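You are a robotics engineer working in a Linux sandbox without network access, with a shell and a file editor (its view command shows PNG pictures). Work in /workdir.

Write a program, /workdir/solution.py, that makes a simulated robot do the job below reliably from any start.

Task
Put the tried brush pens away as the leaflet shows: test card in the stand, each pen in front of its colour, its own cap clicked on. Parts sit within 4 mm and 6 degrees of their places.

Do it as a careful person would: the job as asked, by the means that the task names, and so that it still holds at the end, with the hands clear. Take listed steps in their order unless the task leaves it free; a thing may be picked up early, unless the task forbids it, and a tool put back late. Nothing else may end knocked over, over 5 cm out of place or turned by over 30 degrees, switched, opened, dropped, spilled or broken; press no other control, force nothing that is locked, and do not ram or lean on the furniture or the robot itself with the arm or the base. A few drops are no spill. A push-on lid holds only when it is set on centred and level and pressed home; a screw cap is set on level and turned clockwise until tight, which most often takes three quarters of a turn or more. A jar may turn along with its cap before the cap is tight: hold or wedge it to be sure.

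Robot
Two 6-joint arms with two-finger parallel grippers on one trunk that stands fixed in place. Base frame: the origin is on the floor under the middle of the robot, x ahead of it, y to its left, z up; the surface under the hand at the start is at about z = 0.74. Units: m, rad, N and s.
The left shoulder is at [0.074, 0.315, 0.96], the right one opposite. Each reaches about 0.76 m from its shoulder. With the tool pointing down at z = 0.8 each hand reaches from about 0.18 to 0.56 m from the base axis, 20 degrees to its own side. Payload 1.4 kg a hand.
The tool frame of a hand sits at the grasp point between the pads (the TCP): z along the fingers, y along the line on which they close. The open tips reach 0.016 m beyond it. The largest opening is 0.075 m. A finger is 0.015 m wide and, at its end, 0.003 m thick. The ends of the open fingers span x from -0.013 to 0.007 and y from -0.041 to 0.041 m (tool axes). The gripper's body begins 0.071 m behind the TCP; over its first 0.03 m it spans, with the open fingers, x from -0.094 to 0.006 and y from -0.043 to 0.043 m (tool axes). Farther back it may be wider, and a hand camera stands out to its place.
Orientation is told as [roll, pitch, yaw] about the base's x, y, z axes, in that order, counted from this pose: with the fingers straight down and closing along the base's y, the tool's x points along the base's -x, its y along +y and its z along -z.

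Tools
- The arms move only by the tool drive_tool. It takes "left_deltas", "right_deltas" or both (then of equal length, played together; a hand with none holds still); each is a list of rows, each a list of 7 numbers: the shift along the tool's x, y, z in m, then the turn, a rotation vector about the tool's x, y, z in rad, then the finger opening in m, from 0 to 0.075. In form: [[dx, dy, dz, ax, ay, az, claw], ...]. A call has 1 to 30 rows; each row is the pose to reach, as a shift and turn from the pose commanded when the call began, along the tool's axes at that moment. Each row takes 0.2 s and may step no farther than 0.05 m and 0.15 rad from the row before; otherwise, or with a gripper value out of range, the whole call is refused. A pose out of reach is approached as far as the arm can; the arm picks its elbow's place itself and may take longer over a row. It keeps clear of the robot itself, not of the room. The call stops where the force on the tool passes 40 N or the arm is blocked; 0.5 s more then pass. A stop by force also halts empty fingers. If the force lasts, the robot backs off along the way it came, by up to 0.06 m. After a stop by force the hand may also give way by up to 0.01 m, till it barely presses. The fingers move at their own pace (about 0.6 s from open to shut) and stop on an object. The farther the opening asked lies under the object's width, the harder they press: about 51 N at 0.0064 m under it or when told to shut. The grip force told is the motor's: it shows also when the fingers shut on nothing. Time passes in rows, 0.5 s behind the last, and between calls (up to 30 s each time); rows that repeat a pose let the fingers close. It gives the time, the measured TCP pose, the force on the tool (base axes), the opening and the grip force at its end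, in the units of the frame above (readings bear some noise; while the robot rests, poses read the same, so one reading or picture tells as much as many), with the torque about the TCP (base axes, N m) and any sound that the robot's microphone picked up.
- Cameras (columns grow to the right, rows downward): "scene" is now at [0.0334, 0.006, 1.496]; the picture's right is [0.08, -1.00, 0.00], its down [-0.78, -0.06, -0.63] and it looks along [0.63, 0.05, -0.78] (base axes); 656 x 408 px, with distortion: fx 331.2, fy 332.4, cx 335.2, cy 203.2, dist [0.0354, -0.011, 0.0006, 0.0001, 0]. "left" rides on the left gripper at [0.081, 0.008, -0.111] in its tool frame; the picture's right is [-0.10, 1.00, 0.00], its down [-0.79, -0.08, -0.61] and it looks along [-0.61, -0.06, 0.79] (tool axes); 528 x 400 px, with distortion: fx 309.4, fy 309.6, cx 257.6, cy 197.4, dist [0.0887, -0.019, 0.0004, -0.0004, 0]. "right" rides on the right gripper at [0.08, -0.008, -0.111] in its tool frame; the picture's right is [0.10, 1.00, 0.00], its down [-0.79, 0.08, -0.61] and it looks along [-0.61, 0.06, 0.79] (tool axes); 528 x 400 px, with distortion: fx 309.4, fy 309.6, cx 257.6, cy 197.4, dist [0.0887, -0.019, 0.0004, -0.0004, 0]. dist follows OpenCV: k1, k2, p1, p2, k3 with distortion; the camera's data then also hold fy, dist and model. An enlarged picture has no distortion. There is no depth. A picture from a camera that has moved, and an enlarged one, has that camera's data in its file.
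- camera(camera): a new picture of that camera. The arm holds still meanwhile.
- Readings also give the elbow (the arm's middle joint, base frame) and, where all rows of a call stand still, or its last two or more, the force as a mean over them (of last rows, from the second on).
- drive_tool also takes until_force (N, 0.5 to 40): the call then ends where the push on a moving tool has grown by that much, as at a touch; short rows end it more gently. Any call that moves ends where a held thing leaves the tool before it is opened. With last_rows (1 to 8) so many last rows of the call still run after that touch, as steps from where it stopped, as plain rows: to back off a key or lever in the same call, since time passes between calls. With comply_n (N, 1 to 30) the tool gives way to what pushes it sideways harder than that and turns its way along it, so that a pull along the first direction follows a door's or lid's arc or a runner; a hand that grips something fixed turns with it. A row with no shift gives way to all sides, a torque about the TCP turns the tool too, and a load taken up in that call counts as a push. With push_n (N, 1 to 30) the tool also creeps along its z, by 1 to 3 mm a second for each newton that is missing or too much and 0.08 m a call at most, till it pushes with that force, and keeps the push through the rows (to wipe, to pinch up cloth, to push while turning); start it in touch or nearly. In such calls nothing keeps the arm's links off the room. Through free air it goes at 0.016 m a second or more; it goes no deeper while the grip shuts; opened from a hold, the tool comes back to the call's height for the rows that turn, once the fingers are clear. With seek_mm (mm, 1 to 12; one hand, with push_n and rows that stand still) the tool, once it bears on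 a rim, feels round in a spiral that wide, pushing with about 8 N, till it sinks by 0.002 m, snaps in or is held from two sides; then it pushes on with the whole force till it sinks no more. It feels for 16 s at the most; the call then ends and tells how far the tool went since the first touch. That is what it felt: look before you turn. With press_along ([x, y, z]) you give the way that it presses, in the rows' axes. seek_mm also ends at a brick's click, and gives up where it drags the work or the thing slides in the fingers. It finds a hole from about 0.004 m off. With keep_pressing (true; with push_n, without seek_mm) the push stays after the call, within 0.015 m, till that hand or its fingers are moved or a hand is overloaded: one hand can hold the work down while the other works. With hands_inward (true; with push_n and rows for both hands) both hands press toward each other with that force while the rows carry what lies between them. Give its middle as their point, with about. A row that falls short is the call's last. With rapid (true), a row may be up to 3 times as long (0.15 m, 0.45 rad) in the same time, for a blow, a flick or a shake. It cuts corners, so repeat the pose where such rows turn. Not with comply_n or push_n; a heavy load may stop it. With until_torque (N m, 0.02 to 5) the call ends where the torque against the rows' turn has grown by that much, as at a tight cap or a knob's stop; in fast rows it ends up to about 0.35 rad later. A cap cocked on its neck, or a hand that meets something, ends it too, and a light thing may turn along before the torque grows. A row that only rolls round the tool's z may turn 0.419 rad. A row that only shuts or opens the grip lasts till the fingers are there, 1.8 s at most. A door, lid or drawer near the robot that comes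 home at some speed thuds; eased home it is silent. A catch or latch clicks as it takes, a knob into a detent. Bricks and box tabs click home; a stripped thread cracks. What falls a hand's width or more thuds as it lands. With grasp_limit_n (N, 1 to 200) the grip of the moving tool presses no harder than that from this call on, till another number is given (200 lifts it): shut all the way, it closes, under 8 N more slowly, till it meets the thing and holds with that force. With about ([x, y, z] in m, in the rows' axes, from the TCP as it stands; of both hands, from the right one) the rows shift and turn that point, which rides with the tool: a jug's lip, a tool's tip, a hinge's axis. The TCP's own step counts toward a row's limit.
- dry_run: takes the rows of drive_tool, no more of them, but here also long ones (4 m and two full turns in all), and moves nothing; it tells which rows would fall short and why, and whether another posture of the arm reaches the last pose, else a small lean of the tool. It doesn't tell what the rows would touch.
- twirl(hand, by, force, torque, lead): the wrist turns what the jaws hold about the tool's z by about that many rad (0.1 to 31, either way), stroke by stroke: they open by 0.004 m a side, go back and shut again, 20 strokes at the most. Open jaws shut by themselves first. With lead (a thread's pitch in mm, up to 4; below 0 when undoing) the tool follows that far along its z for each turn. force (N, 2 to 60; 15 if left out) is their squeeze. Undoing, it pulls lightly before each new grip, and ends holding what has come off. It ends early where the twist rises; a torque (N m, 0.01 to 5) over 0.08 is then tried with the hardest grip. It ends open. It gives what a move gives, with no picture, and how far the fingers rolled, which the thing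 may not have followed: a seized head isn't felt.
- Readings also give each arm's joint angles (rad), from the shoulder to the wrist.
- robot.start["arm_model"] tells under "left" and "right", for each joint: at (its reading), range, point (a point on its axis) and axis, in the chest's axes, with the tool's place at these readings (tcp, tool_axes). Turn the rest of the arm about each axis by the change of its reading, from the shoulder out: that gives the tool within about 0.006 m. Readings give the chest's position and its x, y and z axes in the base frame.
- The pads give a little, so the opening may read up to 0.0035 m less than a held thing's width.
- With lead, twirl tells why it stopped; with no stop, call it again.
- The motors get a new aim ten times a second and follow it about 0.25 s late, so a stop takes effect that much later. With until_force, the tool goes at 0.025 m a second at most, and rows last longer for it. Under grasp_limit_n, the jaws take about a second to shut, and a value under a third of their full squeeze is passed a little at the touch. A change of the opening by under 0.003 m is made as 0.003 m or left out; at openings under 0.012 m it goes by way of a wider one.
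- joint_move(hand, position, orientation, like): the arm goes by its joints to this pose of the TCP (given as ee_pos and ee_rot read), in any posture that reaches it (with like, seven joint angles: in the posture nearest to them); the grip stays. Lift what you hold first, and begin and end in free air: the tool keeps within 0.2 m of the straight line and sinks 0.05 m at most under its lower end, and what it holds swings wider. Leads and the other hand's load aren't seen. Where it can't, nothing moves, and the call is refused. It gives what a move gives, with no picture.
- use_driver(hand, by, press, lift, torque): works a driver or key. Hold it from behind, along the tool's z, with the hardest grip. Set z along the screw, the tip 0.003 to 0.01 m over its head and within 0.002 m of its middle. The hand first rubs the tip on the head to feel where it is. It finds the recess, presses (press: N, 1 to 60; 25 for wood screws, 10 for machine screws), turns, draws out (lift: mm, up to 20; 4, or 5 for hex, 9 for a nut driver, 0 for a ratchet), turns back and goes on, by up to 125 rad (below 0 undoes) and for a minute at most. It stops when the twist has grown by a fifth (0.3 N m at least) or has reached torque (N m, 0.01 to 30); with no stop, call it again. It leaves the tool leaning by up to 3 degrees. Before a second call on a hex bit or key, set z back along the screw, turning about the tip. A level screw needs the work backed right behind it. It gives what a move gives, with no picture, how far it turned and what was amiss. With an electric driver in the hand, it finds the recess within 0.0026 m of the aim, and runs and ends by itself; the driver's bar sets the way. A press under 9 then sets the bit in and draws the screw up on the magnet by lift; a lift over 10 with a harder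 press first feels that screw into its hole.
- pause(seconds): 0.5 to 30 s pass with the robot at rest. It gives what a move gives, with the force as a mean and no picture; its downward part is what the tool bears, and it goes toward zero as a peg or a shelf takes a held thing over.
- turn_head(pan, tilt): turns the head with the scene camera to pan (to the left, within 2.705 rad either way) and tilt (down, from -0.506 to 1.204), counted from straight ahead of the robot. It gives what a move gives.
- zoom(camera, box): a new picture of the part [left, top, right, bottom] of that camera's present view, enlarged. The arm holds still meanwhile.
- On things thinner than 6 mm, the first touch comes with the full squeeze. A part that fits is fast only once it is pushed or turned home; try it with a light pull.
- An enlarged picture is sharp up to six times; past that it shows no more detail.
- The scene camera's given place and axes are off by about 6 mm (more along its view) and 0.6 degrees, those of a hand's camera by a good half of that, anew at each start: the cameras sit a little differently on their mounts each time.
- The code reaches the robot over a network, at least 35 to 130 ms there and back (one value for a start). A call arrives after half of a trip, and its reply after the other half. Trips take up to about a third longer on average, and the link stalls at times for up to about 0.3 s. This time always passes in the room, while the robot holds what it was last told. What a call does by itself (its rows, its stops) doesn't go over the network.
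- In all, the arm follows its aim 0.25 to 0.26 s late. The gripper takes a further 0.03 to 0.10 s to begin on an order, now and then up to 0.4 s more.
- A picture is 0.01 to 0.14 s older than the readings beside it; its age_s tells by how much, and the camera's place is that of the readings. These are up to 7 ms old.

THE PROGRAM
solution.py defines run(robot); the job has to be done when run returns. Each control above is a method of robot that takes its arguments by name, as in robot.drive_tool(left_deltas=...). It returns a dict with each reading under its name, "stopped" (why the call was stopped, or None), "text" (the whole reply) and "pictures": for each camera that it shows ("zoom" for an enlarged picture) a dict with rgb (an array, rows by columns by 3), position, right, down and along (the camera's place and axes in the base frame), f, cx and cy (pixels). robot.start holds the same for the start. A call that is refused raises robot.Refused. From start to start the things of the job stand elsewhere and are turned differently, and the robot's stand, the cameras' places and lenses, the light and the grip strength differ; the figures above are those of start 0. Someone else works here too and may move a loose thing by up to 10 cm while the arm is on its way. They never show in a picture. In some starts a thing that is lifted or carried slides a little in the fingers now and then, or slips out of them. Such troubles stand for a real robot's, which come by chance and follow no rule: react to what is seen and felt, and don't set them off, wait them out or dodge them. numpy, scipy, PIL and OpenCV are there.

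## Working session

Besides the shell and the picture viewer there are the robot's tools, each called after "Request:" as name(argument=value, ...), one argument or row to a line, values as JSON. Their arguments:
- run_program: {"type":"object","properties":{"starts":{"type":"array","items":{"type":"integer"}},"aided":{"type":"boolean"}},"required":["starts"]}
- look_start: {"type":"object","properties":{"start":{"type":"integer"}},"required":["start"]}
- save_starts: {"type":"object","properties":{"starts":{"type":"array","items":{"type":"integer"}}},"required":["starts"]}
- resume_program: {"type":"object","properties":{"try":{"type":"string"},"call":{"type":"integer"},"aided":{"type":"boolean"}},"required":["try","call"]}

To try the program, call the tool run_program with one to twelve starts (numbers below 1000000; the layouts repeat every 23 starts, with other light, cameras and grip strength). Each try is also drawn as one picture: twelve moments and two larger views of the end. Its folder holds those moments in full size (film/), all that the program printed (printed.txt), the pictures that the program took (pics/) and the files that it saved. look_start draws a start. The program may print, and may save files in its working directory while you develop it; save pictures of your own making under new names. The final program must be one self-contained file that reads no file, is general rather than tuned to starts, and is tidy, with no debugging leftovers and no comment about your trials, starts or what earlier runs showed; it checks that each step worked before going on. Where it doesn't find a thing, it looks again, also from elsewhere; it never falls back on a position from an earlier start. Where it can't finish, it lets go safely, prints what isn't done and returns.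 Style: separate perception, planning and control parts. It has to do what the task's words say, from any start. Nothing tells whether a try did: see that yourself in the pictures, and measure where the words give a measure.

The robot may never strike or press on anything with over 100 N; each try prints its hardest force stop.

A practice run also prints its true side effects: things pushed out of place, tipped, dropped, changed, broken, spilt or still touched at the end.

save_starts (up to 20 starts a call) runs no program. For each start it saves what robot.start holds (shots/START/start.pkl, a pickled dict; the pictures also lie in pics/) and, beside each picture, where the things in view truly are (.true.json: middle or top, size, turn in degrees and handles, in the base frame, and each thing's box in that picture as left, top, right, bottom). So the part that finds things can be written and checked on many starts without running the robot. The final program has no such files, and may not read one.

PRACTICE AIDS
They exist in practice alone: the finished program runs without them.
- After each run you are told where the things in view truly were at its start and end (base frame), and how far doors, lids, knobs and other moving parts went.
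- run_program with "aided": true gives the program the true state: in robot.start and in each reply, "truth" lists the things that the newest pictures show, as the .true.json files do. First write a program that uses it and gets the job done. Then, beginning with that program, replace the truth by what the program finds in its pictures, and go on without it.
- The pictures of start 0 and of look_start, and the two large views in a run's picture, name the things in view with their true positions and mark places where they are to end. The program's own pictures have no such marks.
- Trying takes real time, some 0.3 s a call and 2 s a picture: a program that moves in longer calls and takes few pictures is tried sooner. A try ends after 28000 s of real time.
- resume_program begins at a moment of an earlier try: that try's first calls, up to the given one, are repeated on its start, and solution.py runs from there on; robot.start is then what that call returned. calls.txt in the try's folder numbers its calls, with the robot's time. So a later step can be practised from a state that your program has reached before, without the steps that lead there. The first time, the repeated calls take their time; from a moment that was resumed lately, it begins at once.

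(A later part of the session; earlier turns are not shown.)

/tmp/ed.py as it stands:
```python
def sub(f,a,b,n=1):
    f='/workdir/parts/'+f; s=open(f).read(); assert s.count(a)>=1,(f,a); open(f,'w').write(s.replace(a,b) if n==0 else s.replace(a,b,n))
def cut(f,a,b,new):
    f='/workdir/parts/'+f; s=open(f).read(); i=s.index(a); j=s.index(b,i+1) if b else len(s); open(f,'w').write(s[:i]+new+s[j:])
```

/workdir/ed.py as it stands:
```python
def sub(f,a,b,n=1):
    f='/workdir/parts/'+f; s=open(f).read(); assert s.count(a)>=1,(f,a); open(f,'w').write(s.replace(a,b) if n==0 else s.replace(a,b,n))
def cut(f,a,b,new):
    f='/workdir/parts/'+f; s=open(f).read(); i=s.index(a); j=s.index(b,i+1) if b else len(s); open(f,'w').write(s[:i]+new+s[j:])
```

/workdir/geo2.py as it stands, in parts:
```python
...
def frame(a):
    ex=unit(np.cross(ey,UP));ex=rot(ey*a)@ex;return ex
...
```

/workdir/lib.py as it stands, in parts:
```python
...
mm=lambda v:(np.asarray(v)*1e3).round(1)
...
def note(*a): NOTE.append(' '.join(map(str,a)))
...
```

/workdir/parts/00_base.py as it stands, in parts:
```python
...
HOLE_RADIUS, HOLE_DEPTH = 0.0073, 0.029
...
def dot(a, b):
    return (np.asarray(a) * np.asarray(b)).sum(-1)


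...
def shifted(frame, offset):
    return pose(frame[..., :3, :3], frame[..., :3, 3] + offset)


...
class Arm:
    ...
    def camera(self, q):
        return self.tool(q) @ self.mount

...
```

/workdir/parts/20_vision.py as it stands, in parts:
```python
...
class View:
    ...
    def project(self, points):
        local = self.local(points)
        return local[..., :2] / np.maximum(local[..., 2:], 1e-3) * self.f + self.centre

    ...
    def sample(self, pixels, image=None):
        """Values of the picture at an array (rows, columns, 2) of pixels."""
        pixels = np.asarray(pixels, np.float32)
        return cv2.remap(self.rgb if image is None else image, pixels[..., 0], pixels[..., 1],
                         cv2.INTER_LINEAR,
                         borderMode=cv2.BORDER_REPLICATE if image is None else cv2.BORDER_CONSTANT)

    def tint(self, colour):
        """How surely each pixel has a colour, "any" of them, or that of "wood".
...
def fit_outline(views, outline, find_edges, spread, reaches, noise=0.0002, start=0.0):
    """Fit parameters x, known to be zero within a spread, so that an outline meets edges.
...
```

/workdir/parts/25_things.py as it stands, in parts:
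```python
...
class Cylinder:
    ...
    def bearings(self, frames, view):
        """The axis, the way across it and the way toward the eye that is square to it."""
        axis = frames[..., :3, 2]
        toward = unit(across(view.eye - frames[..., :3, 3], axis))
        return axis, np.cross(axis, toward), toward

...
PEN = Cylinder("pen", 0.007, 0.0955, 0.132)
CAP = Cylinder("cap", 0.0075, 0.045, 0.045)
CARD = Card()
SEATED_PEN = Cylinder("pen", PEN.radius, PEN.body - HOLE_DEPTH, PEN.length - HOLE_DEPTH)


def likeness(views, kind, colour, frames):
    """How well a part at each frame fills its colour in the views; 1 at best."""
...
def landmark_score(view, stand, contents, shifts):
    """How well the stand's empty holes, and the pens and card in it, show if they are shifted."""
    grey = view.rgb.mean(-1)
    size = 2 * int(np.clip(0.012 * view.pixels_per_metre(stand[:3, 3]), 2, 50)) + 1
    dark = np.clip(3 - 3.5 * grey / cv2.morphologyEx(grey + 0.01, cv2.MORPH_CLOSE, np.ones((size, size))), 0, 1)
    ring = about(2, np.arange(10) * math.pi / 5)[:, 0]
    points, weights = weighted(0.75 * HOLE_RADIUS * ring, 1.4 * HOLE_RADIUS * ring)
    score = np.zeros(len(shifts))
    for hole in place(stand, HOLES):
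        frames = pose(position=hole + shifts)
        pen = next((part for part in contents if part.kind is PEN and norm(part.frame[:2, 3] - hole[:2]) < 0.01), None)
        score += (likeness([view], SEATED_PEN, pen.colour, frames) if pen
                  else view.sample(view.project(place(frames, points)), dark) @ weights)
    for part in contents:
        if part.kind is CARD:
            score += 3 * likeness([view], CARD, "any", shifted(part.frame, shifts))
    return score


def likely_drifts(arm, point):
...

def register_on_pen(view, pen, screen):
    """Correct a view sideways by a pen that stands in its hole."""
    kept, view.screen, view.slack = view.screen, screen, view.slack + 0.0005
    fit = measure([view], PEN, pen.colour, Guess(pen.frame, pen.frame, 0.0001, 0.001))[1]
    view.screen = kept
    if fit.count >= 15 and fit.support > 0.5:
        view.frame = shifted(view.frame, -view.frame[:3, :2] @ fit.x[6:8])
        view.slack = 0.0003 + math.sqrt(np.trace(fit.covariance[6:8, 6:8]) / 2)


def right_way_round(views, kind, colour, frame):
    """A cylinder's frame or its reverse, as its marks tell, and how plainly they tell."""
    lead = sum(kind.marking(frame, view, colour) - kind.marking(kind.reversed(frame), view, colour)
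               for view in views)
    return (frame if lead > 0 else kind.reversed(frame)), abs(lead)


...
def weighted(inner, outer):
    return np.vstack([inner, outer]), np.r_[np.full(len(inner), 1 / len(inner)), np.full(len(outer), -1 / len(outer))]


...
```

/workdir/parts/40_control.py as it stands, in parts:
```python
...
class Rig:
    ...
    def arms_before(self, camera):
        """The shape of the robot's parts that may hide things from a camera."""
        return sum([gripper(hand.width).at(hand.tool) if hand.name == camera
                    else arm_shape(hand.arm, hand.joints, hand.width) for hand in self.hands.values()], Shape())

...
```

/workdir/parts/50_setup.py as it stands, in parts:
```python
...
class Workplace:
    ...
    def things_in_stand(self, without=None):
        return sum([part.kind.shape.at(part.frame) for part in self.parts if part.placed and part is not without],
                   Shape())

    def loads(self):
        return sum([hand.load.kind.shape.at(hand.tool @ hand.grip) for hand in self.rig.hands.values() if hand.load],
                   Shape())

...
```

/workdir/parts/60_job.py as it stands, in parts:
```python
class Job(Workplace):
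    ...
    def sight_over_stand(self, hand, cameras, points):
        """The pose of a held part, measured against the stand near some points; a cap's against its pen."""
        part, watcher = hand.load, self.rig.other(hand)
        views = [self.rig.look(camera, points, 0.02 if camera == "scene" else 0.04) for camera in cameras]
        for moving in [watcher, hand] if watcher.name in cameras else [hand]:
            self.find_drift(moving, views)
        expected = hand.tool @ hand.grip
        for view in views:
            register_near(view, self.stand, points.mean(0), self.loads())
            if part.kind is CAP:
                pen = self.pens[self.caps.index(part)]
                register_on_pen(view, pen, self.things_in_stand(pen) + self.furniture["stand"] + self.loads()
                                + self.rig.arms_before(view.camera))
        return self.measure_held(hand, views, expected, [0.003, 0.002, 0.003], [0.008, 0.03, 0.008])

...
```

View /tmp/m.png

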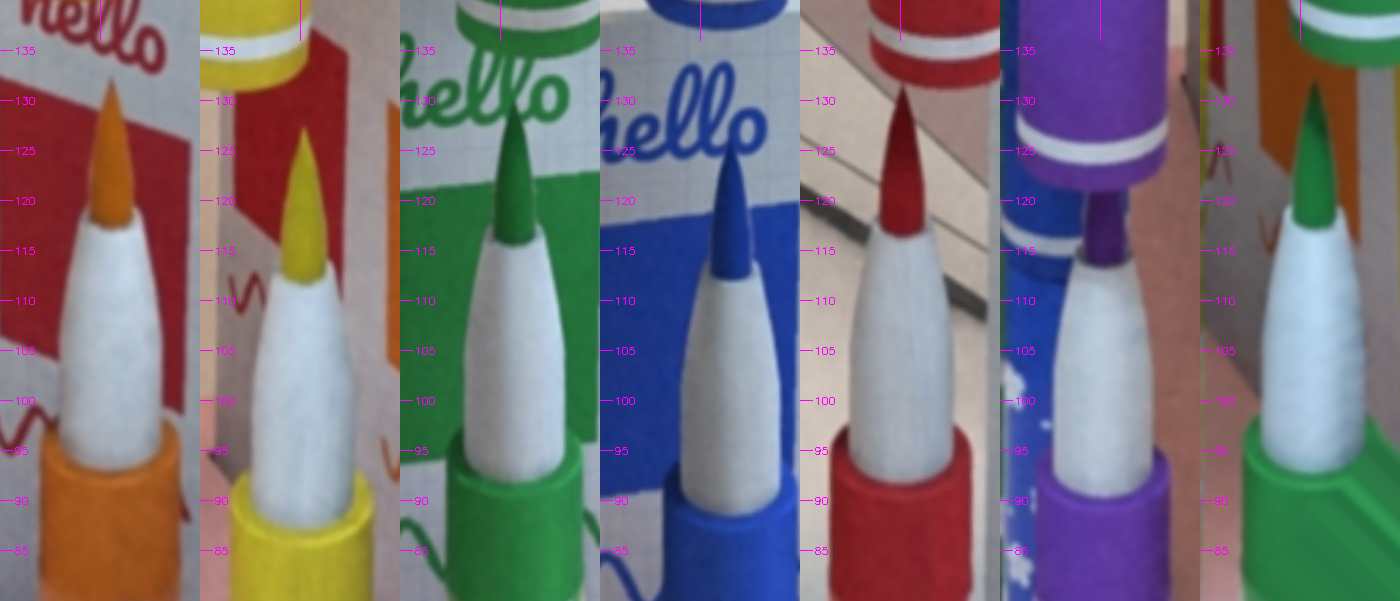

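```bash
cd /workdir; cat > p.py <<'EOF'
from ed import *
cut('25_things.py','def register_on_pen','def right_way_round','''def point_probes(frame, view):
    """Weighted points that should show a pen's colour on its brush and collar, and not on its white cone."""
    def on_pen(rows):
        rows = np.array(rows) / 1000
        return frame[:3, 3] + np.vstack([rows, rows * [1, -1, 1]]) @ PEN.bearings(frame, view)

    coloured = on_pen([[120, 1, 2], [121, 1.3, 0], [123.5, 1, 0], [126, 0.5, 0], [128, 0, 0], [93, 3, 6]])
    plain = on_pen([[117, 1, 3], [115, 2.6, 0], [111, 3.4, 0], [106, 4.2, 0], [101, 4.2, 0], [106, 0, 5],
                    [122, 3.6, 0], [125, 3.2, 0], [128, 2.6, 0]])
    return weighted(coloured, plain)


def point_score(view, pen, shifts):
    points, weights = point_probes(pen.frame, view)
    return view.sample(view.project(points + shifts[:, None]), view.tint(pen.colour)) @ weights


def register_on_point(view, pen):
    """Correct a view sideways by the point of a pen that stands in its hole."""
    axis, side, toward = PEN.bearings(pen.frame, view)
    heights = np.arange(0.1, 0.131, 0.0015)
    radii = np.interp(heights, *POINT_PROFILE.T)
    angles = np.linspace(-0.9, 0.9, 7)[:, None]
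    middles = pen.frame[:3, 3] + np.r_[heights, heights, np.full(len(angles), 0.1185)][:, None] * axis
    points = middles + np.vstack([np.outer(np.r_[radii, -radii], side),
                                  0.0022 * (np.cos(angles) * toward + np.sin(angles) * side)])
    onward = points + 1e-4 * np.vstack([[axis] * 2 * len(heights), np.cos(angles) * side - np.sin(angles) * toward])
    steps = np.array(list(itertools.product(np.arange(-0.007, 0.0071, 0.00035), repeat=2)))
    sideways = view.frame[:3, :2].T

    def outline(x, _):
        return points + x @ sideways, onward + x @ sideways, middles + x @ sideways, np.ones(len(points), bool)

    score = point_score(view, pen, steps @ sideways) - 0.02 * dot(steps, steps) / (view.slack + 0.0008) ** 2
    fit = fit_outline([view], outline, any_edges, [0.005, 0.005], (0.0008, 0.0005), 0.00005, steps[score.argmax()])
    note('  point', view.camera[0], '%.2f' % score.max(), mm(steps[score.argmax()]), mm(fit.x), fit.count, '%.2f' % fit.support)  #D
    if score.max() > 0.3 and fit.count >= 12 and fit.support > 0.5:
        view.frame = shifted(view.frame, -fit.x @ sideways)
        view.slack = 0.0003 + math.sqrt(np.trace(fit.covariance) / 2)


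''')
sub('25_things.py','''PEN.length - HOLE_DEPTH)
''','''PEN.length - HOLE_DEPTH)
# Height and radius along a pen's point: a white cone, and on it a brush of the pen's colour.
POINT_PROFILE = np.array([[105, 5.2], [111, 4.5], [118.4, 3.0], [118.6, 2.25], [122, 2.2], [127, 1.4], [132.5, 0]]) / 1000
''')
sub('25_things.py','''        if part.kind is CARD:
            score += 3 * likeness([view], CARD, "any", shifted(part.frame, shifts))
''','''        if part.kind is CARD:
            score += 3 * likeness([view], CARD, "any", shifted(part.frame, shifts))
        elif part.kind is PEN and not any(cap.kind is CAP and cap.colour == part.colour for cap in contents):
            score += point_score(view, part, shifts)
''')
sub('60_job.py','''                pen = self.pens[self.caps.index(part)]
                register_on_pen(view, pen, self.things_in_stand(pen) + self.furniture["stand"] + self.loads()
                                + self.rig.arms_before(view.camera))
''','''                pen, screen = self.pens[self.caps.index(part)], view.screen
                view.screen = self.things_in_stand(pen) + self.loads() + self.rig.arms_before(view.camera)
                register_on_point(view, pen)
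                view.screen = screen
''')
EOF
python3 p.py; sed -i "s/\[:170\]/[:230]/" t34.py; time OMP_NUM_THREADS=1 python3 t34.py 480 463 477 475
```

```text
480 318 yellow pen [ 3 -3  0] [ 3 -3  0]  left [-2.8 -2.9 3.6] 1.23 6.05 | right [1.7 -3.2 -1.8] 2.61 2.81 | held r1.8:50/65 s0.5:0/0 l0.3:57/79 1 [1.1 -0.5 -0.2 -5.3 -1.2 9. ] 
480 359 yellow pen [ 4 -2  0] [ 3 -2  0]  left [-2.8 -2.9 3.6] 1.26 6.29 | right [-2.4 0.7 0. ] 2.66 2.84 | held r1.8:45/67 s0.5:0/0 l0.3:56/79 1 [0.4 -0.5 -0.4 -5.1 0.8 8.6] 
480 559 red cap [-10 -15   7] [7 5 0]  right [-0.9 1.6 5.4] 1.20 2.15 | left [12.3 18.6 -5.4] -0.74 2.95 | point l 0.96 [-2.1 1.4] [-2. 2.1] 30 0.61 | point s 0.65 [0.3 0.7] [0.5 1.5] 11 0.22 | point r 1.00 [-0.4 -0. ] [-0.9 -0.2] 30 0.61 | held l0.4:42/55 s0.5:12/26 
480 608 red cap [ -9 -14   6] [7 4 0]  right [-4. -0.3 7.2] 1.05 2.05 | left [13.3 16.3 -5.4] -0.08 4.17 | point l 0.99 [-1.4 0.3] [-1.2 1.4] 25 0.51 | point s 0.64 [-0.4 0.7] [-0.4 1.7] 11 0.22 | point r 1.00 [-0.4 0.3] [-0.8 0.3] 31 0.63 | held l0.4:45/55 s0.5:9/25 
480 641 red cap [ -9 -12   5] [4 4 0]  right [-8. -0.6 7.2] 0.97 1.91 | left [12.3 18.6 -3.6] -0.25 4.73 | point l 0.97 [1. 1.7] [1.6 2.7] 37 0.76 | point s 0.63 [-0.4 0.7] [-0.2 1.5] 13 0.27 | point r 0.97 [-1.4 -1.4] [-1.1 -0.6] 31 0.63 | held l0.4:44/50 s0.5:2/28 r
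480 911 blue cap [0 0 1] [ 2 -3  0]  left [2.9 2.8 1.8] -0.06 0.54 | right [3.6 -4.4 0. ] 1.23 2.51 | point r 0.79 [-0. -0.4] [-0.6 -0.8] 34 0.69 | point s 0.63 [1.4 -0. ] [2.2 0.8] 10 0.28 | point l 0.33 [0.7 0.3] [0.1 -0.1] 3 0.43 | held r0.6:28/32 s0.5:0/0 l1.7:2
480 921 blue cap [0 4 8] [-3 -5  2]  left [-2.3 -1.1 0. ] -0.11 0.38 | right [-0.1 -9.7 -3.6] 0.40 2.39 | point r 0.98 [0.3 2.1] [0.3 1.1] 24 0.49 | point s 0.68 [0.3 0.7] [0. 0.] 0 0.00 | point l 0.33 [-0. -0.] [0.3 -0.6] 3 0.50 | held r1.8:26/32 s0.5:0/4 l1.6:21/2
480 931 blue cap [1 0 2] [-5  1  2]  left [-4.6 -2.2 0. ] -0.06 0.46 | right [-4.7 2. 1.8] 1.49 2.35 | point r 0.84 [4.5 2.1] [4.6 2.1] 23 0.47 | point s 0.59 [1. -0.] [1. 0.7] 11 0.22 | point l 0.50 [-0. 0.7] [-0.3 0.6] 3 0.50 | held r1.8:28/33 s0.6:0/2 l0.7:22/24 
480 966 blue cap [ 2 -2 -1] [ 2 -4 -4]  left [0.7 1.6 1.8] -0.12 0.89 | right [0.7 -1.7 0. ] 2.52 3.15 | point r 0.91 [0.7 1.4] [0.4 2.2] 33 0.67 | point s 0.60 [0.3 -0. ] [-0.3 0.7] 9 0.38 | point l 0.01 [1.7 -1.4] [0. 0.] 0 0.00 | held r0.4:29/34 s0.6:0/4 l1.6:21/24 
463 684 red cap [1 3 1] [ 0  5 -1]  right [5.6 -7.2 1.8] 0.14 2.96 | left [-3.9 -0.8 -3.6] 1.20 2.27 | point l 0.45 [5.2 -0.4] [4.9 -0.3] 6 0.38 | point s 0.48 [-5.3 0.7] [0. 0.] 0 0.00 | point r 0.92 [-0. -0.] [-0.5 0.2] 40 0.98 | held l1.8:38/44 s0.6:0/0 r0.4:34/
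463 712 red cap [2 1 3] [-5 -5  4]  right [4.6 -2.2 0. ] 0.48 1.55 | left [-2.4 -8.7 0. ] 1.13 2.46 | point l 0.81 [1.4 2.1] [1.3 2.7] 36 0.75 | point s 0.46 [1. 0.7] [1.3 -0.4] 9 0.18 | point r 0.68 [-4.9 -1.8] [-5.4 -1.4] 24 0.59 | held l0.4:35/44 s0.6:1/13 r0.4:
463 756 orange cap [0 1 7] [-5  2  1]  right [-1.7 -0.6 -3.6] 0.43 1.59 | left [-7.6 -4.9 1.8] 0.56 3.00 | point l 0.88 [-1.4 0.7] [-1.4 1.1] 28 0.60 | point s 0.47 [-4.2 1. ] [-4.7 2.1] 16 0.33 | point r 0.69 [-0.7 -4.9] [-1.1 -4.5] 27 0.71 | held l0.4:44/48 s0.5:1/1
463 873 green cap [0 0 5] [ 5 -2 -2]  right [0.5 -5.7 0. ] 1.72 3.90 | left [3.2 -1.7 -3.6] 4.19 5.43 | point l 1.00 [-0.7 -0. ] [-0.5 0.2] 45 0.92 | point s 0.66 [-0. -0.7] [-0.2 -0.7] 38 0.79 | point r 1.00 [-0. -0.4] [-1. 0.4] 39 0.83 | held l0.4:29/36 s0.5:3/10 r
pen first 24 old [1.4 2.2 7.1] new [1.  1.5 2. ]
pen later 20 old [3.3 6.  7.1] new [1.2 2.1 3.9]
cap first 26 old [ 2.8  5.1 10.6] new [1.2 2.2 3.6]
cap later 41 old [ 3.2  9.1 18. ] new [1.8 4.8 6.6]
real	1m4.738s
user	0m58.434s
sys	0m1.713s
```

```bash
cd /workdir && wc -l parts/*.py && grep -n "def \|^class " parts/60_job.py
```

```text
   309 parts/00_base.py
   169 parts/10_shapes.py
   384 parts/20_vision.py
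   430 parts/25_things.py
   124 parts/30_paths.py
   406 parts/35_plans.py
   208 parts/40_control.py
   343 parts/50_setup.py
   498 parts/60_job.py
  2871 total
3:class Job(Workplace):
6:    def plan_for(self, part):
13:    def middle(self):
17:    def holder(self, part):
20:    def check_hold(self, hand):
26:    def move(self, hand, tool, speed=0.05, rest=4):
32:    def close_in(self, hand, entry, tool):
44:    def withdraw(self, hand):
53:    def let_go(self, hand, opening):
65:    def look_at_load(self, hand, camera, slack):
70:    def measure_held(self, hand, views, expected, shift, turn):
84:    def measure_grip(self, hand, views):
93:    def watch(self, holder, points, directions):
114:    def find_drift(self, hand, views):
131:    def sight_over_stand(self, hand, cameras, points):
147:    def take_aim(self, hand, cameras, points):
154:    def look_closely(self, part, hand, overview):
174:    def pick(self, part, plan):
212:    def hand_over(self, giver, new_grip):
245:    def set_down(self, hand, tool):
253:    def put_down(self, hand, tool):
262:    def hover(self, hand, tool):
275:    def start_afresh(self, hand):
281:    def mount(self, hand, tool):
286:        def at(height, aside=np.zeros(3)):
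289:        def height():
323:    def slot_in(self, hand, tool):
331:        def at(*arguments):
334:        def aimed():
345:        def levelled_in():
391:    def click_on(self, hand):
393:        def clicked():
403:    def recover(self):
414:    def advance(self, hand):
425:    def put_away(self, part):
442:    def empty_hands(self):
455:    def next_part(self):
463:    def work(self):
485:def run(robot):
```

```bash
cd /workdir && cat parts/60_job.py
```

```text
class Job(Workplace):
    """Taking, passing on and mounting the parts."""

    def plan_for(self, part):
        arms = {name: hand.arm for name, hand in self.rig.hands.items()}
        things = self.things(without=part)
        return Plan(arms, part.kind, self.stand @ part.seat, ROOM + things, self.middle,
                    free_spots(part.kind, free_place(part.kind, self.stand, things)))

    @property
    def middle(self):
        """Where the hands meet."""
        return np.array([self.stand[0, 3] - 0.18, 0.0, 0.95])

    def holder(self, part):
        return next((hand for hand in self.rig.hands.values() if hand.load is part), None)

    def check_hold(self, hand):
        if not hand.holds(hand.load.kind):
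            raise Setback("the %s is not in the %s hand" % (hand.load.name, hand.name))

    # ---- short moves

    def move(self, hand, tool, speed=0.05, rest=4):
        """Take a hand straight to a pose."""
        stopped = hand.glide(tool, speed, rest)
        if stopped:
            raise Setback("the %s hand was stopped: %s" % (hand.name, stopped))

    def close_in(self, hand, entry, tool):
        """Bring open fingers along their length to an entry pose, on to a pose, and shut them."""
        self.move(hand, backed(entry, 0.028))
        hand.settle()
        self.move(hand, entry, 0.04)
        note('  close_in', hand.name, 'miss', mm(hand.miss()))  #D
        if norm(hand.miss()) > 0.007:
            raise Setback("the %s hand's fingers have met something" % hand.name)
        if travel_between(entry, tool) > 0.002:
            self.move(hand, tool, 0.03)
        hand.set_opening(0.0)

    def withdraw(self, hand):
        """Draw a hand out of a tight place: back, up or both, as it stays clearest."""
        tool, shape, obstacles = hand.tool, self.carried(hand), self.obstacles(hand)
        ways = np.array([shifted(backed(tool, back), up * UP) for back, up in
                         ((STANDOFF, 0), (0.035, 0), (0, 0.045), (0.03, 0.03), (0.015, 0.03), (0.02, 0), (0, 0.02))])
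        stages = np.array([between(tool, way, [0.2, 0.4, 0.7, 1.0]) for way in ways])
        merit = shape.clearance(stages, obstacles, 0.012).sum(1) - 0.0005 * np.arange(len(ways))
        self.move(hand, ways[np.argmax(merit + np.minimum(hand.arm.solve(stages)[1].min(1), 0))], rest=0)

    def let_go(self, hand, opening):
        """Open the fingers and draw them back."""
        hand.load = None
        hand.set_opening(opening)
        way = backed(hand.tool, STANDOFF)
        if hand.arm.solve(way)[1] > 0:
            self.move(hand, way, rest=0)
        else:
            self.withdraw(hand)

    # ---- looking at held parts

    def look_at_load(self, hand, camera, slack):
        view = self.rig.look(camera, place(hand.tool @ hand.grip, hand.load.kind.corners), 0.02)
        view.slack = slack
        return view

    def measure_held(self, hand, views, expected, shift, turn):
        """The pose of a held part; where it does not show as expected, it may have slid or swivelled."""
        part, results = hand.load, []
        for slide, swivel, random in ((1, 1, None), (3, 3, self.random), (2, 8, self.random)):
            guess = Guess(expected, hand.tool, np.multiply(shift, [slide, 1, slide]), np.multiply(turn, [1, swivel, 1]))
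            results.append(measure(views, part.kind, part.colour, guess, random))
            if results[-1][1].support > 0.65:
                break
        frame, fit = max(results, key=lambda result: result[1].count)
        note('  held', ' '.join('%s%.1f:%d/%d' % (v.camera[0], v.slack * 1e3, a.sum(), s.sum()) for v, a, s in zip(views, fit.agree, fit.sought)), len(results), mm(fit.x[:6]), desc(inverse(hand.tool) @ frame, part), off(self, part, frame))  #D
        if fit.support < 0.35:
            raise Setback("the %s does not show in the %s hand" % (part.name, hand.name))
        return frame

    def measure_grip(self, hand, views):
        """Measure how a part lies between the pads, with the hand's camera and some other views."""
        kind = hand.load.kind
        if kind is not CARD:
            views = [self.look_at_load(hand, hand.name, 0.0003), *views]
        expected = hand.tool @ HANDLINGS[kind].squared(hand.grip)
        frame = self.measure_held(hand, views, expected, [0.004, 0.0005, 0.004], [0.012, 0.06, 0.012])
        hand.grip = inverse(hand.tool) @ frame

    def watch(self, holder, points, directions):
        """Bring the free hand to where it sees some points from about one of some directions.

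        It stays out of the holder's way down and back. Returns the cameras to look with.
        """
        hand, middle = self.rig.other(holder), points.mean(0)
        seated = shifted(holder.tool, -0.045 * UP)
        later = [arm_shape(holder.arm, holder.arm.solve(tool)[0], 0.04) for tool in (seated, backed(seated, STANDOFF))]
        q = viewpoints(hand.arm, self.rig.lenses[hand.name], points, self.carried(hand),
                       sum(later, self.obstacles(hand)), self.random, (0.14, 0.42), 0.035, 12000)
        if not len(q):
            return [holder.name, "scene"]
        eyes = hand.arm.camera(q)[:, :3, 3]
        merit = ((unit(eyes - middle) @ np.transpose(directions)).max(1) - 2.5 * norm(eyes - middle)
                 - 0.2 * joint_distance(q, hand.joints))
        screen = arm_shape(holder.arm, holder.joints, holder.width) + self.things()
        best = np.argsort(-merit)[:60]
        hidden = np.array([screen.hides(eye, points, 0.003).mean() for eye in eyes[best]])
        self.travel(hand, q[best[np.argmax(merit[best] - 2 * hidden)]])
        return [holder.name, "scene", hand.name]

    def find_drift(self, hand, views):
        """Correct an arm that is plainly off, by what its camera and the others show of it."""
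        contents = [part for part in self.parts if part.placed]
        shifts, doubts = likely_drifts(hand.arm, hand.tool[:3, 3])
        score = -doubts
        for view in views:
            if view.camera == hand.name:
                score += landmark_score(view, self.stand, contents, -shifts)
            elif hand.load:
                score += likeness([view], hand.load.kind, hand.load.colour, shifted(hand.tool @ hand.grip, shifts))
        note('  drift', hand.name, mm(shifts[score.argmax()]), '%.2f %.2f' % (score[0], score.max()))  #D
        if score.max() > score[0] + 0.2:
            hand.arm.drift = hand.arm.drift + shifts[score.argmax()]
        for view in views:
            view.frame = self.rig.camera_pose(view.camera)
            view.screen = self.things_in_stand() + self.rig.arms_before(view.camera)

    def sight_over_stand(self, hand, cameras, points):
        """The pose of a held part, measured against the stand near some points; a cap's against its pen."""
        part, watcher = hand.load, self.rig.other(hand)
        views = [self.rig.look(camera, points, 0.02 if camera == "scene" else 0.04) for camera in cameras]
        for moving in [watcher, hand] if watcher.name in cameras else [hand]:
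            self.find_drift(moving, views)
        expected = hand.tool @ hand.grip
        for view in views:
            register_near(view, self.stand, points.mean(0), self.loads())
            if part.kind is CAP:
                pen, screen = self.pens[self.caps.index(part)], view.screen
                view.screen = self.things_in_stand(pen) + self.loads() + self.rig.arms_before(view.camera)
                register_on_point(view, pen)
                view.screen = screen
        return self.measure_held(hand, views, expected, [0.003, 0.002, 0.003], [0.008, 0.03, 0.008])

    def take_aim(self, hand, cameras, points):
        """Correct a grip by a sighting over the stand; tells whether it was about as planned."""
        planned, hand.grip = hand.grip, inverse(hand.tool) @ self.sight_over_stand(hand, cameras, points)
        return travel_between(inverse(planned), inverse(hand.grip)) < 0.012

    # ---- the steps

    def look_closely(self, part, hand, overview):
        """Measure a resting part anew, from the hand that is about to take it."""
        if part.kind is CARD:
            view = self.rig.look("scene", part.corners, 0.03)
            frame, fit = measure([view], CARD, "any", card_guess(part.frame))
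            found = fit.support > 0.5 or not view.shows(place(part.frame, CARD.squares)).sum() > 1
        else:
            others = sum([other.kind.shape.at(other.frame) for other in self.pens + self.caps
                          if other.frame is not None and other is not part], Shape())
            view = self.rig.look(hand.name, part.corners, 0.02, others)
            if others.hides(view.eye, place(part.frame, [part.kind.middle]), 0.002)[0]:
                return
            view.slack, overview.slack = 0.0003, 0.003
            frame, quality = pin_down([view, overview], part.kind, part.colour, [part.frame], self.random)
            found = quality > 1.0 and likeness([view], part.kind, part.colour, frame[None])[0] > 0.4
        note('  seen', found, frame is not None and (mm(frame[:3, 3] - part.frame[:3, 3]), off(self, part, frame)))  #D
        part.frame = frame if found else None
        if not found:
            raise Setback("the %s is not where it was" % part.name)

    def pick(self, part, plan):
        """Take a part from where it rests, after a close look."""
        hands, seen_by = self.rig.hands, None
        overview = self.rig.look("scene", part.corners, 0.02)
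        if part.kind is not CARD and not overview.shows(part.corners).all():
            self.park_hands()
            overview = self.rig.look("scene", part.corners, 0.02)
        for looks_left in (3, 2, 1, 0):
            way = plan.best_pick(part.frame, {name: hands[name].joints for name in HANDS}, part.failed_picks)
            if way is None:
                raise Setback("no way to take the %s" % part.name)
            hand = hands[way.hand]
            standoffs = backed(way.entry, np.array([[1.0], [0.8], [0.6]]) * STANDOFF)
            standoff = standoffs[np.argmax(np.minimum(hand.arm.solve(standoffs)[1], 0.01))]
            if seen_by is hand and travel_between(hand.tool, standoff) < 0.035:
                break
            self.travel(hand, hand.arm.solve(standoff)[0], opening=way.opening)
            if looks_left < 2 and seen_by is hand:
                break
            self.look_closely(part, hand, overview)
            seen_by = hand
        note('pick', part.name, hand.name, '%.2f' % way.cost, desc(way.grip, part), '%.3f' % way.opening, 'dip %.0f' % np.degrees(np.arcsin(-way.tool[2, 2])))  #D
        hand.opening = way.opening
        part.failed_picks.append(way.tool)
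        frame, part.frame = part.frame, None
        self.close_in(hand, way.entry, way.tool)
        hand.load, hand.grip = part, inverse(hand.tool) @ (way.tool @ way.grip if part.kind is CARD else frame)
        self.check_hold(hand)
        if travel_between(way.tool, way.exit) > 0.002:
            self.move(hand, way.exit, 0.03)
        if part.kind is CARD and in_rest(frame):
            self.furniture["card rest"] = CARD_REST.at(hand.tool @ hand.grip)
        lifted = shifted(hand.tool, np.array([[LIFT], [0.03]]) * UP)
        self.move(hand, lifted[np.argmax(np.minimum(hand.arm.solve(lifted)[1], 0.0))])
        self.check_hold(hand)
        self.measure_grip(hand, [self.look_at_load(hand, "scene", 0.003)])
        part.failed_picks.clear()

    def hand_over(self, giver, new_grip):
        """Pass a part to the other hand; tells whether the arms can meet for it."""
        part, taker = giver.load, self.rig.other(giver)
        handling = HANDLINGS[part.kind]
        joints = find_meeting(giver.arm, taker.arm, handling, giver.grip, new_grip, self.middle,
                              ROOM + self.things(), self.random)
        if joints is None:
            return False
        self.travel(giver, joints[0])
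        self.check_hold(giver)
        tool, planned = taker.arm.tool(joints[1]), giver.grip
        overview = self.look_at_load(giver, "scene", 0.003)
        self.travel(taker, taker.arm.solve(backed(tool, STANDOFF))[0], opening=handling.wide)
        view = self.look_at_load(giver, "scene" if part.kind is CARD else taker.name, 0.002)
        self.measure_grip(giver, [view, overview])
        if travel_between(giver.tool @ planned @ inverse(new_grip), giver.tool @ giver.grip @ inverse(new_grip)) > 0.02:
            return True
        frame = giver.tool @ giver.grip
        if part.kind is not CARD:
            view.slack = 0.0003
            frame = measure([view], part.kind, part.colour, Guess(frame, tool, 0.0018, 0.006))[0]
        tool = handling.nearest_tool(frame, new_grip, tool)
        self.close_in(taker, tool, tool)
        if not taker.holds(part.kind):
            self.let_go(taker, handling.wide)
            raise Setback("the %s hand missed the %s" % (taker.name, part.name))
        taker.load, taker.grip = part, inverse(taker.tool) @ frame
        self.let_go(giver, handling.wide)
        self.check_hold(taker)
        cameras = ["scene"] if part.kind is CARD else ["scene", giver.name]
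        self.measure_grip(taker, [self.look_at_load(taker, camera, 0.003) for camera in cameras])
        return True

    def set_down(self, hand, tool):
        """Lower a held part onto the table, to a pose of the tool, and let it go."""
        part = hand.load
        self.travel(hand, hand.arm.solve(shifted(tool, 0.03 * UP))[0])
        self.move(hand, shifted(tool, -0.001 * UP), 0.03)
        part.frame = None if part.kind is CARD else tool @ hand.grip
        self.let_go(hand, HANDLINGS[part.kind].wide)

    def put_down(self, hand, tool):
        """Set a part on the table where the tool's pose has it, to take it anew."""
        spot = tool @ hand.grip
        self.travel(hand, hand.arm.solve(shifted(tool, 0.03 * UP))[0])
        self.check_hold(hand)
        self.measure_grip(hand, [self.look_at_load(hand, "scene", 0.003)])
        self.set_down(hand, HANDLINGS[hand.load.kind].nearest_tool(spot, hand.grip, tool))
        return True

    def hover(self, hand, tool):
        """Bring a held part to over the stand; tells whether the stand has stayed meanwhile."""
        planned, q = self.stand, hand.arm.solve(tool)[0]
        self.travel(hand, q)
        hidden = not self.track_stand()
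        if hidden:
            self.check_stand()
        stayed = travel_between(planned, self.stand) < 0.008
        if hidden and stayed:
            self.travel(hand, q)
        self.check_hold(hand)
        return stayed

    def start_afresh(self, hand):
        """Before another try at the stand, see that it is still there."""
        hand.anchor()
        if not self.track_stand():
            raise Setback("the stand is not where it was")

    def mount(self, hand, tool):
        """Lower a pen into its hole or a cap onto its pen, and leave it there."""
        part = hand.load
        handling = HANDLINGS[part.kind]

        def at(height, aside=np.zeros(3)):
            return handling.nearest_tool(shifted(self.stand @ part.seat, height * UP + aside), hand.grip, tool)

        def height():
            return (hand.tool @ hand.grip - self.stand @ part.seat)[2, 3]

        if not self.hover(hand, at(handling.entry + 0.012)):
            return True
        points = place(self.stand @ part.seat, box_corners([-0.008, -0.008, 0.002], [0.008, 0.008, 0.045]))
        points += handling.entry * UP
        cameras = self.watch(hand, points, [hand.tool[:3, 1], -hand.tool[:3, 1]])
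        self.rig.sounds.clear()
        low = handling.entry - 0.009 if part.kind is PEN else 0.008
        for attempt in range(8):
            if not self.take_aim(hand, cameras, points):
                return True
            aside = 0.0012 * (attempt > 1) * about(2, 2.4 * attempt)[0]
            self.move(hand, at(handling.entry + 0.006, aside), 0.03)
            hand.settle(hand.grip[:3, 3], 0.002)
            miss = hand.miss(hand.grip[:3, 3])  #D
            self.move(hand, at(low, aside), 0.025)
            note('  down', mm(miss), mm(hand.miss(hand.grip[:3, 3])), hand.force)  #D
            self.check_hold(hand)
            if height() < low + 0.005:
                self.move(hand, shifted(hand.tool, (0.002 - height()) * UP), 0.03)
                note('  deep', mm(height()), hand.force)  #D
                if height() < 0.01 and (part.kind is PEN or self.click_on(hand)):
                    break
            self.move(hand, shifted(hand.tool, (handling.entry + 0.009 - height()) * UP), 0.04)
            self.start_afresh(hand)
        else:
            raise Setback("the %s does not go into its place" % part.name)
        part.frame, part.placed = self.stand @ part.seat, True
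        self.let_go(hand, handling.loose)
        note('  left', true_of(part) and (true_of(part)['centre'], true_of(part)['tilt']))  #D
        return True

    def slot_in(self, hand, tool):
        """Work the card into the slot, the corner under the hand first, and leave it there."""
        card, handling = hand.load, HANDLINGS[CARD]
        side = 1.0 if pinched_at(hand.grip)[1] >= 0 else -1.0
        lean = -turn_of((inverse(self.stand) @ tool @ hand.grip)[:3, :3])[1]
        corners = np.outer([side, -side], [0, CARD_LENGTH / 2, 0])
        tilted, deep = (handling.TILT, handling.INSET), min(0.7 * depth_at(lean), 0.006)

        def at(*arguments):
            return self.stand @ card_in_slot(side, lean, *arguments) @ inverse(hand.grip)

        def aimed():
            """Hold the near corner over the slot; False if the grip calls for a new plan."""
            for sighting in range(4):
                before = place(hand.grip, corners[0])
                if not self.take_aim(hand, cameras, points) and not sighting:
                    return False
                self.move(hand, at(-0.007, *tilted), 0.03)
                if norm(place(hand.grip, corners[0]) - before) < 0.003:
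                    break
            return True

        def levelled_in():
            """With the near corner in, slide it to the slot's end and lower the far one."""
            for press in (0.0005, 0.0015, 0.0025, None):
                self.check_hold(hand)
                self.track_stand()
                self.take_aim(hand, cameras, points)
                ends = place(inverse(self.stand) @ hand.tool @ hand.grip, corners)
                inside = -ends[:, 2] > 0.0008
                note('  depths', '%.0f' % np.degrees(lean), mm(-ends[:, 2]), mm(ends[:, 0] - SLOT_X))  #D
                if inside[1] or not inside[0] or press is None:
                    return inside.all() and abs(ends[:, 0] - SLOT_X).max() < 0.003
                self.move(hand, [at(deep, 0.8 * handling.TILT, -press), at(deep, -0.008, 0.0005 - press)], 0.02)
                hand.settle(tolerance=0.0)

        if not self.hover(hand, at(-0.012, *tilted)):
            return True
        points = place(self.stand, box_corners([0, -0.06 * side, 0], [SLOT_X, side * CARD_LENGTH / 2, 0.115]))
        cameras = self.watch(hand, points, [self.stand[:3, :3] @ unit([-0.55, -0.75 * side, 0.35])])
        cameras.remove(hand.name)
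        hand.anchor()
        self.move(hand, at(-0.012, *tilted), 0.03)
        for widening in (1.0, 1.15, 1.3) * 3:
            if not aimed():
                return True
            self.move(hand, at(-0.003, *tilted), 0.02, rest=0)
            hand.sway(place(hand.grip, corners[0]), handling.SWEEPS * [widening, 1, 1] @ self.stand[:3, :3].T)
            if levelled_in():
                break
            self.move(hand, shifted(hand.tool, 0.016 * (hand.tool @ hand.grip)[:3, 2]), 0.03)
            self.move(hand, at(-0.012, *tilted), 0.03, rest=0)
            self.start_afresh(hand)
            self.move(hand, at(-0.012, *tilted), 0.03)
        else:
            raise Setback("the card does not go into the slot")
        if depth_at(lean) > 0.01:
            self.move(hand, at(depth_at(lean)), 0.03)
        if lean > 0.03:
            upright = self.stand @ card_in_slot(side, -0.015, min(depth_at(lean) + 0.003, SLOT_DEPTH))
            hand.set_opening(handling.wide)
            self.rig.look(cameras[-1], points, 0.03)  #D
            self.move(hand, handling.follow_through(hand.arm, upright, hand.grip, lean), 0.025)
            self.rig.look(cameras[-1], points, 0.03); note('  through', true_of(card) and (true_of(card)['centre'], true_of(card)['tilt']), hand.force)  #D
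        card.frame, card.placed = self.stand @ card.seat, True
        self.let_go(hand, handling.wide)
        return True

    def click_on(self, hand):
        """Press the cap down, ever harder, until it clicks; tells whether it did."""
        def clicked():
            return any("snap" in sound or "click" in sound for sound in self.rig.sounds)

        for force in (10, 16, 21, 26, 31):
            if clicked() or hand.push(hand.grip[:3, 3], -force * UP):
                break
            note('  press', force, hand.force, self.rig.sounds, true_of(hand.load) and (true_of(hand.load)['centre'], true_of(hand.load)['tilt']))  #D
        hand.push(hand.grip[:3, 3], 0 * UP)
        return clicked()

    def recover(self):
        """After a setback: give up what is no longer held, and get the hands clear."""
        for hand in self.rig.hands.values():
            with contextlib.suppress(*TROUBLES):
                if hand.load and not hand.holds(hand.load.kind):
                    hand.load = None
                if not hand.load and hand.opening == 0:
                    hand.set_opening(0.03)
                if self.carried(hand).clearance(hand.tool, self.obstacles(hand)) < 0.01:
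                    self.withdraw(hand)

    def advance(self, hand):
        """Take the next step with the part in a hand."""
        part = hand.load
        steps = {"mount": self.slot_in if part.kind is CARD else self.mount,
                 "hand over": self.hand_over, "put down": self.put_down}
        for _, step, target in self.plan_for(part).next_steps(hand.name, hand.grip)[:8]:
            note(step, hand.name, '%.2f' % _, desc(target if step == 'hand over' else hand.grip, part))  #D
            if steps[step](hand, target):
                return
        raise Setback("no way on with the %s" % part.name)

    def put_away(self, part):
        """Take a part, and bring it step by step to its place, as far as that goes."""
        patience = MOST_SETBACKS if part.kind is CARD else part.setbacks + 4
        for step in range(20):
            hand = self.holder(part)
            if (step and hand is None) or part.setbacks >= patience:
                break
            try:
                self.advance(hand) if hand else self.pick(part, self.plan_for(part))
            except TROUBLES as trouble:
                note('SETBACK', trouble, '' if isinstance(trouble, Setback) else traceback.format_exc()[-600:])  #D
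                part.set_back(trouble)
                self.recover()
        else:
            part.set_back("it does not stay in the grip")
        note('DONE', part.name, part.placed, true_of(part) and (true_of(part)['centre'], true_of(part)['tilt']))  #D

    def empty_hands(self):
        """Put down what the hands still hold."""
        for hand in list(self.rig.hands.values()) * 3:
            if hand.load:
                try:
                    point = free_place(hand.load.kind, self.stand, self.things())
                    self.set_down(hand, way_down(hand.arm, hand.load.kind, hand.grip, point,
                                                 ROOM + self.things(), self.random))
                except TROUBLES:
                    self.recover()
        if any(hand.load for hand in self.rig.hands.values()):
            raise Setback("a hand cannot put down what it holds")

    def next_part(self):
        """The card, then the pens, then the caps, and of each the easiest first; None at the end."""
        due = [part for part in [self.card, *self.pens] if part.due]
        due += [cap for pen, cap in zip(self.pens, self.caps) if cap.due and pen.placed]
        return min(due, default=None, key=lambda part: (
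            (CARD, PEN, CAP).index(part.kind), part.setbacks // 3,
            part.frame is None or not is_upright(part.frame), -part.seat[1, 3]))

    def work(self):
        """Put the parts away one by one, with a look round before and after each."""
        failures = 0
        for _ in range(80):
            try:
                self.empty_hands()
                self.survey()
            except TROUBLES as trouble:
                note('SETBACK in survey', trouble, '' if isinstance(trouble, Setback) else traceback.format_exc()[-600:])  #D
                failures += 1
                if failures > 10:
                    raise
                self.recover()
                continue
            part = self.next_part()
            if part is None:
                return
            save_state(self, '%d' % LOG['n'])  #D
            if part.frame is not None:
                self.put_away(part)


def run(robot):
    job = Job(robot)
    for step in job.get_to_know, job.work:
        try:
            step()
        except TROUBLES as trouble:
            print("Stopped:", trouble)
            break
    for step in job.empty_hands, job.park_hands:
        with contextlib.suppress(*TROUBLES):
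            step()
    for part in job.parts:
        if not part.placed:
            print("Not done: the %s is not in its place (%s)." % (part.name, part.trouble))
```

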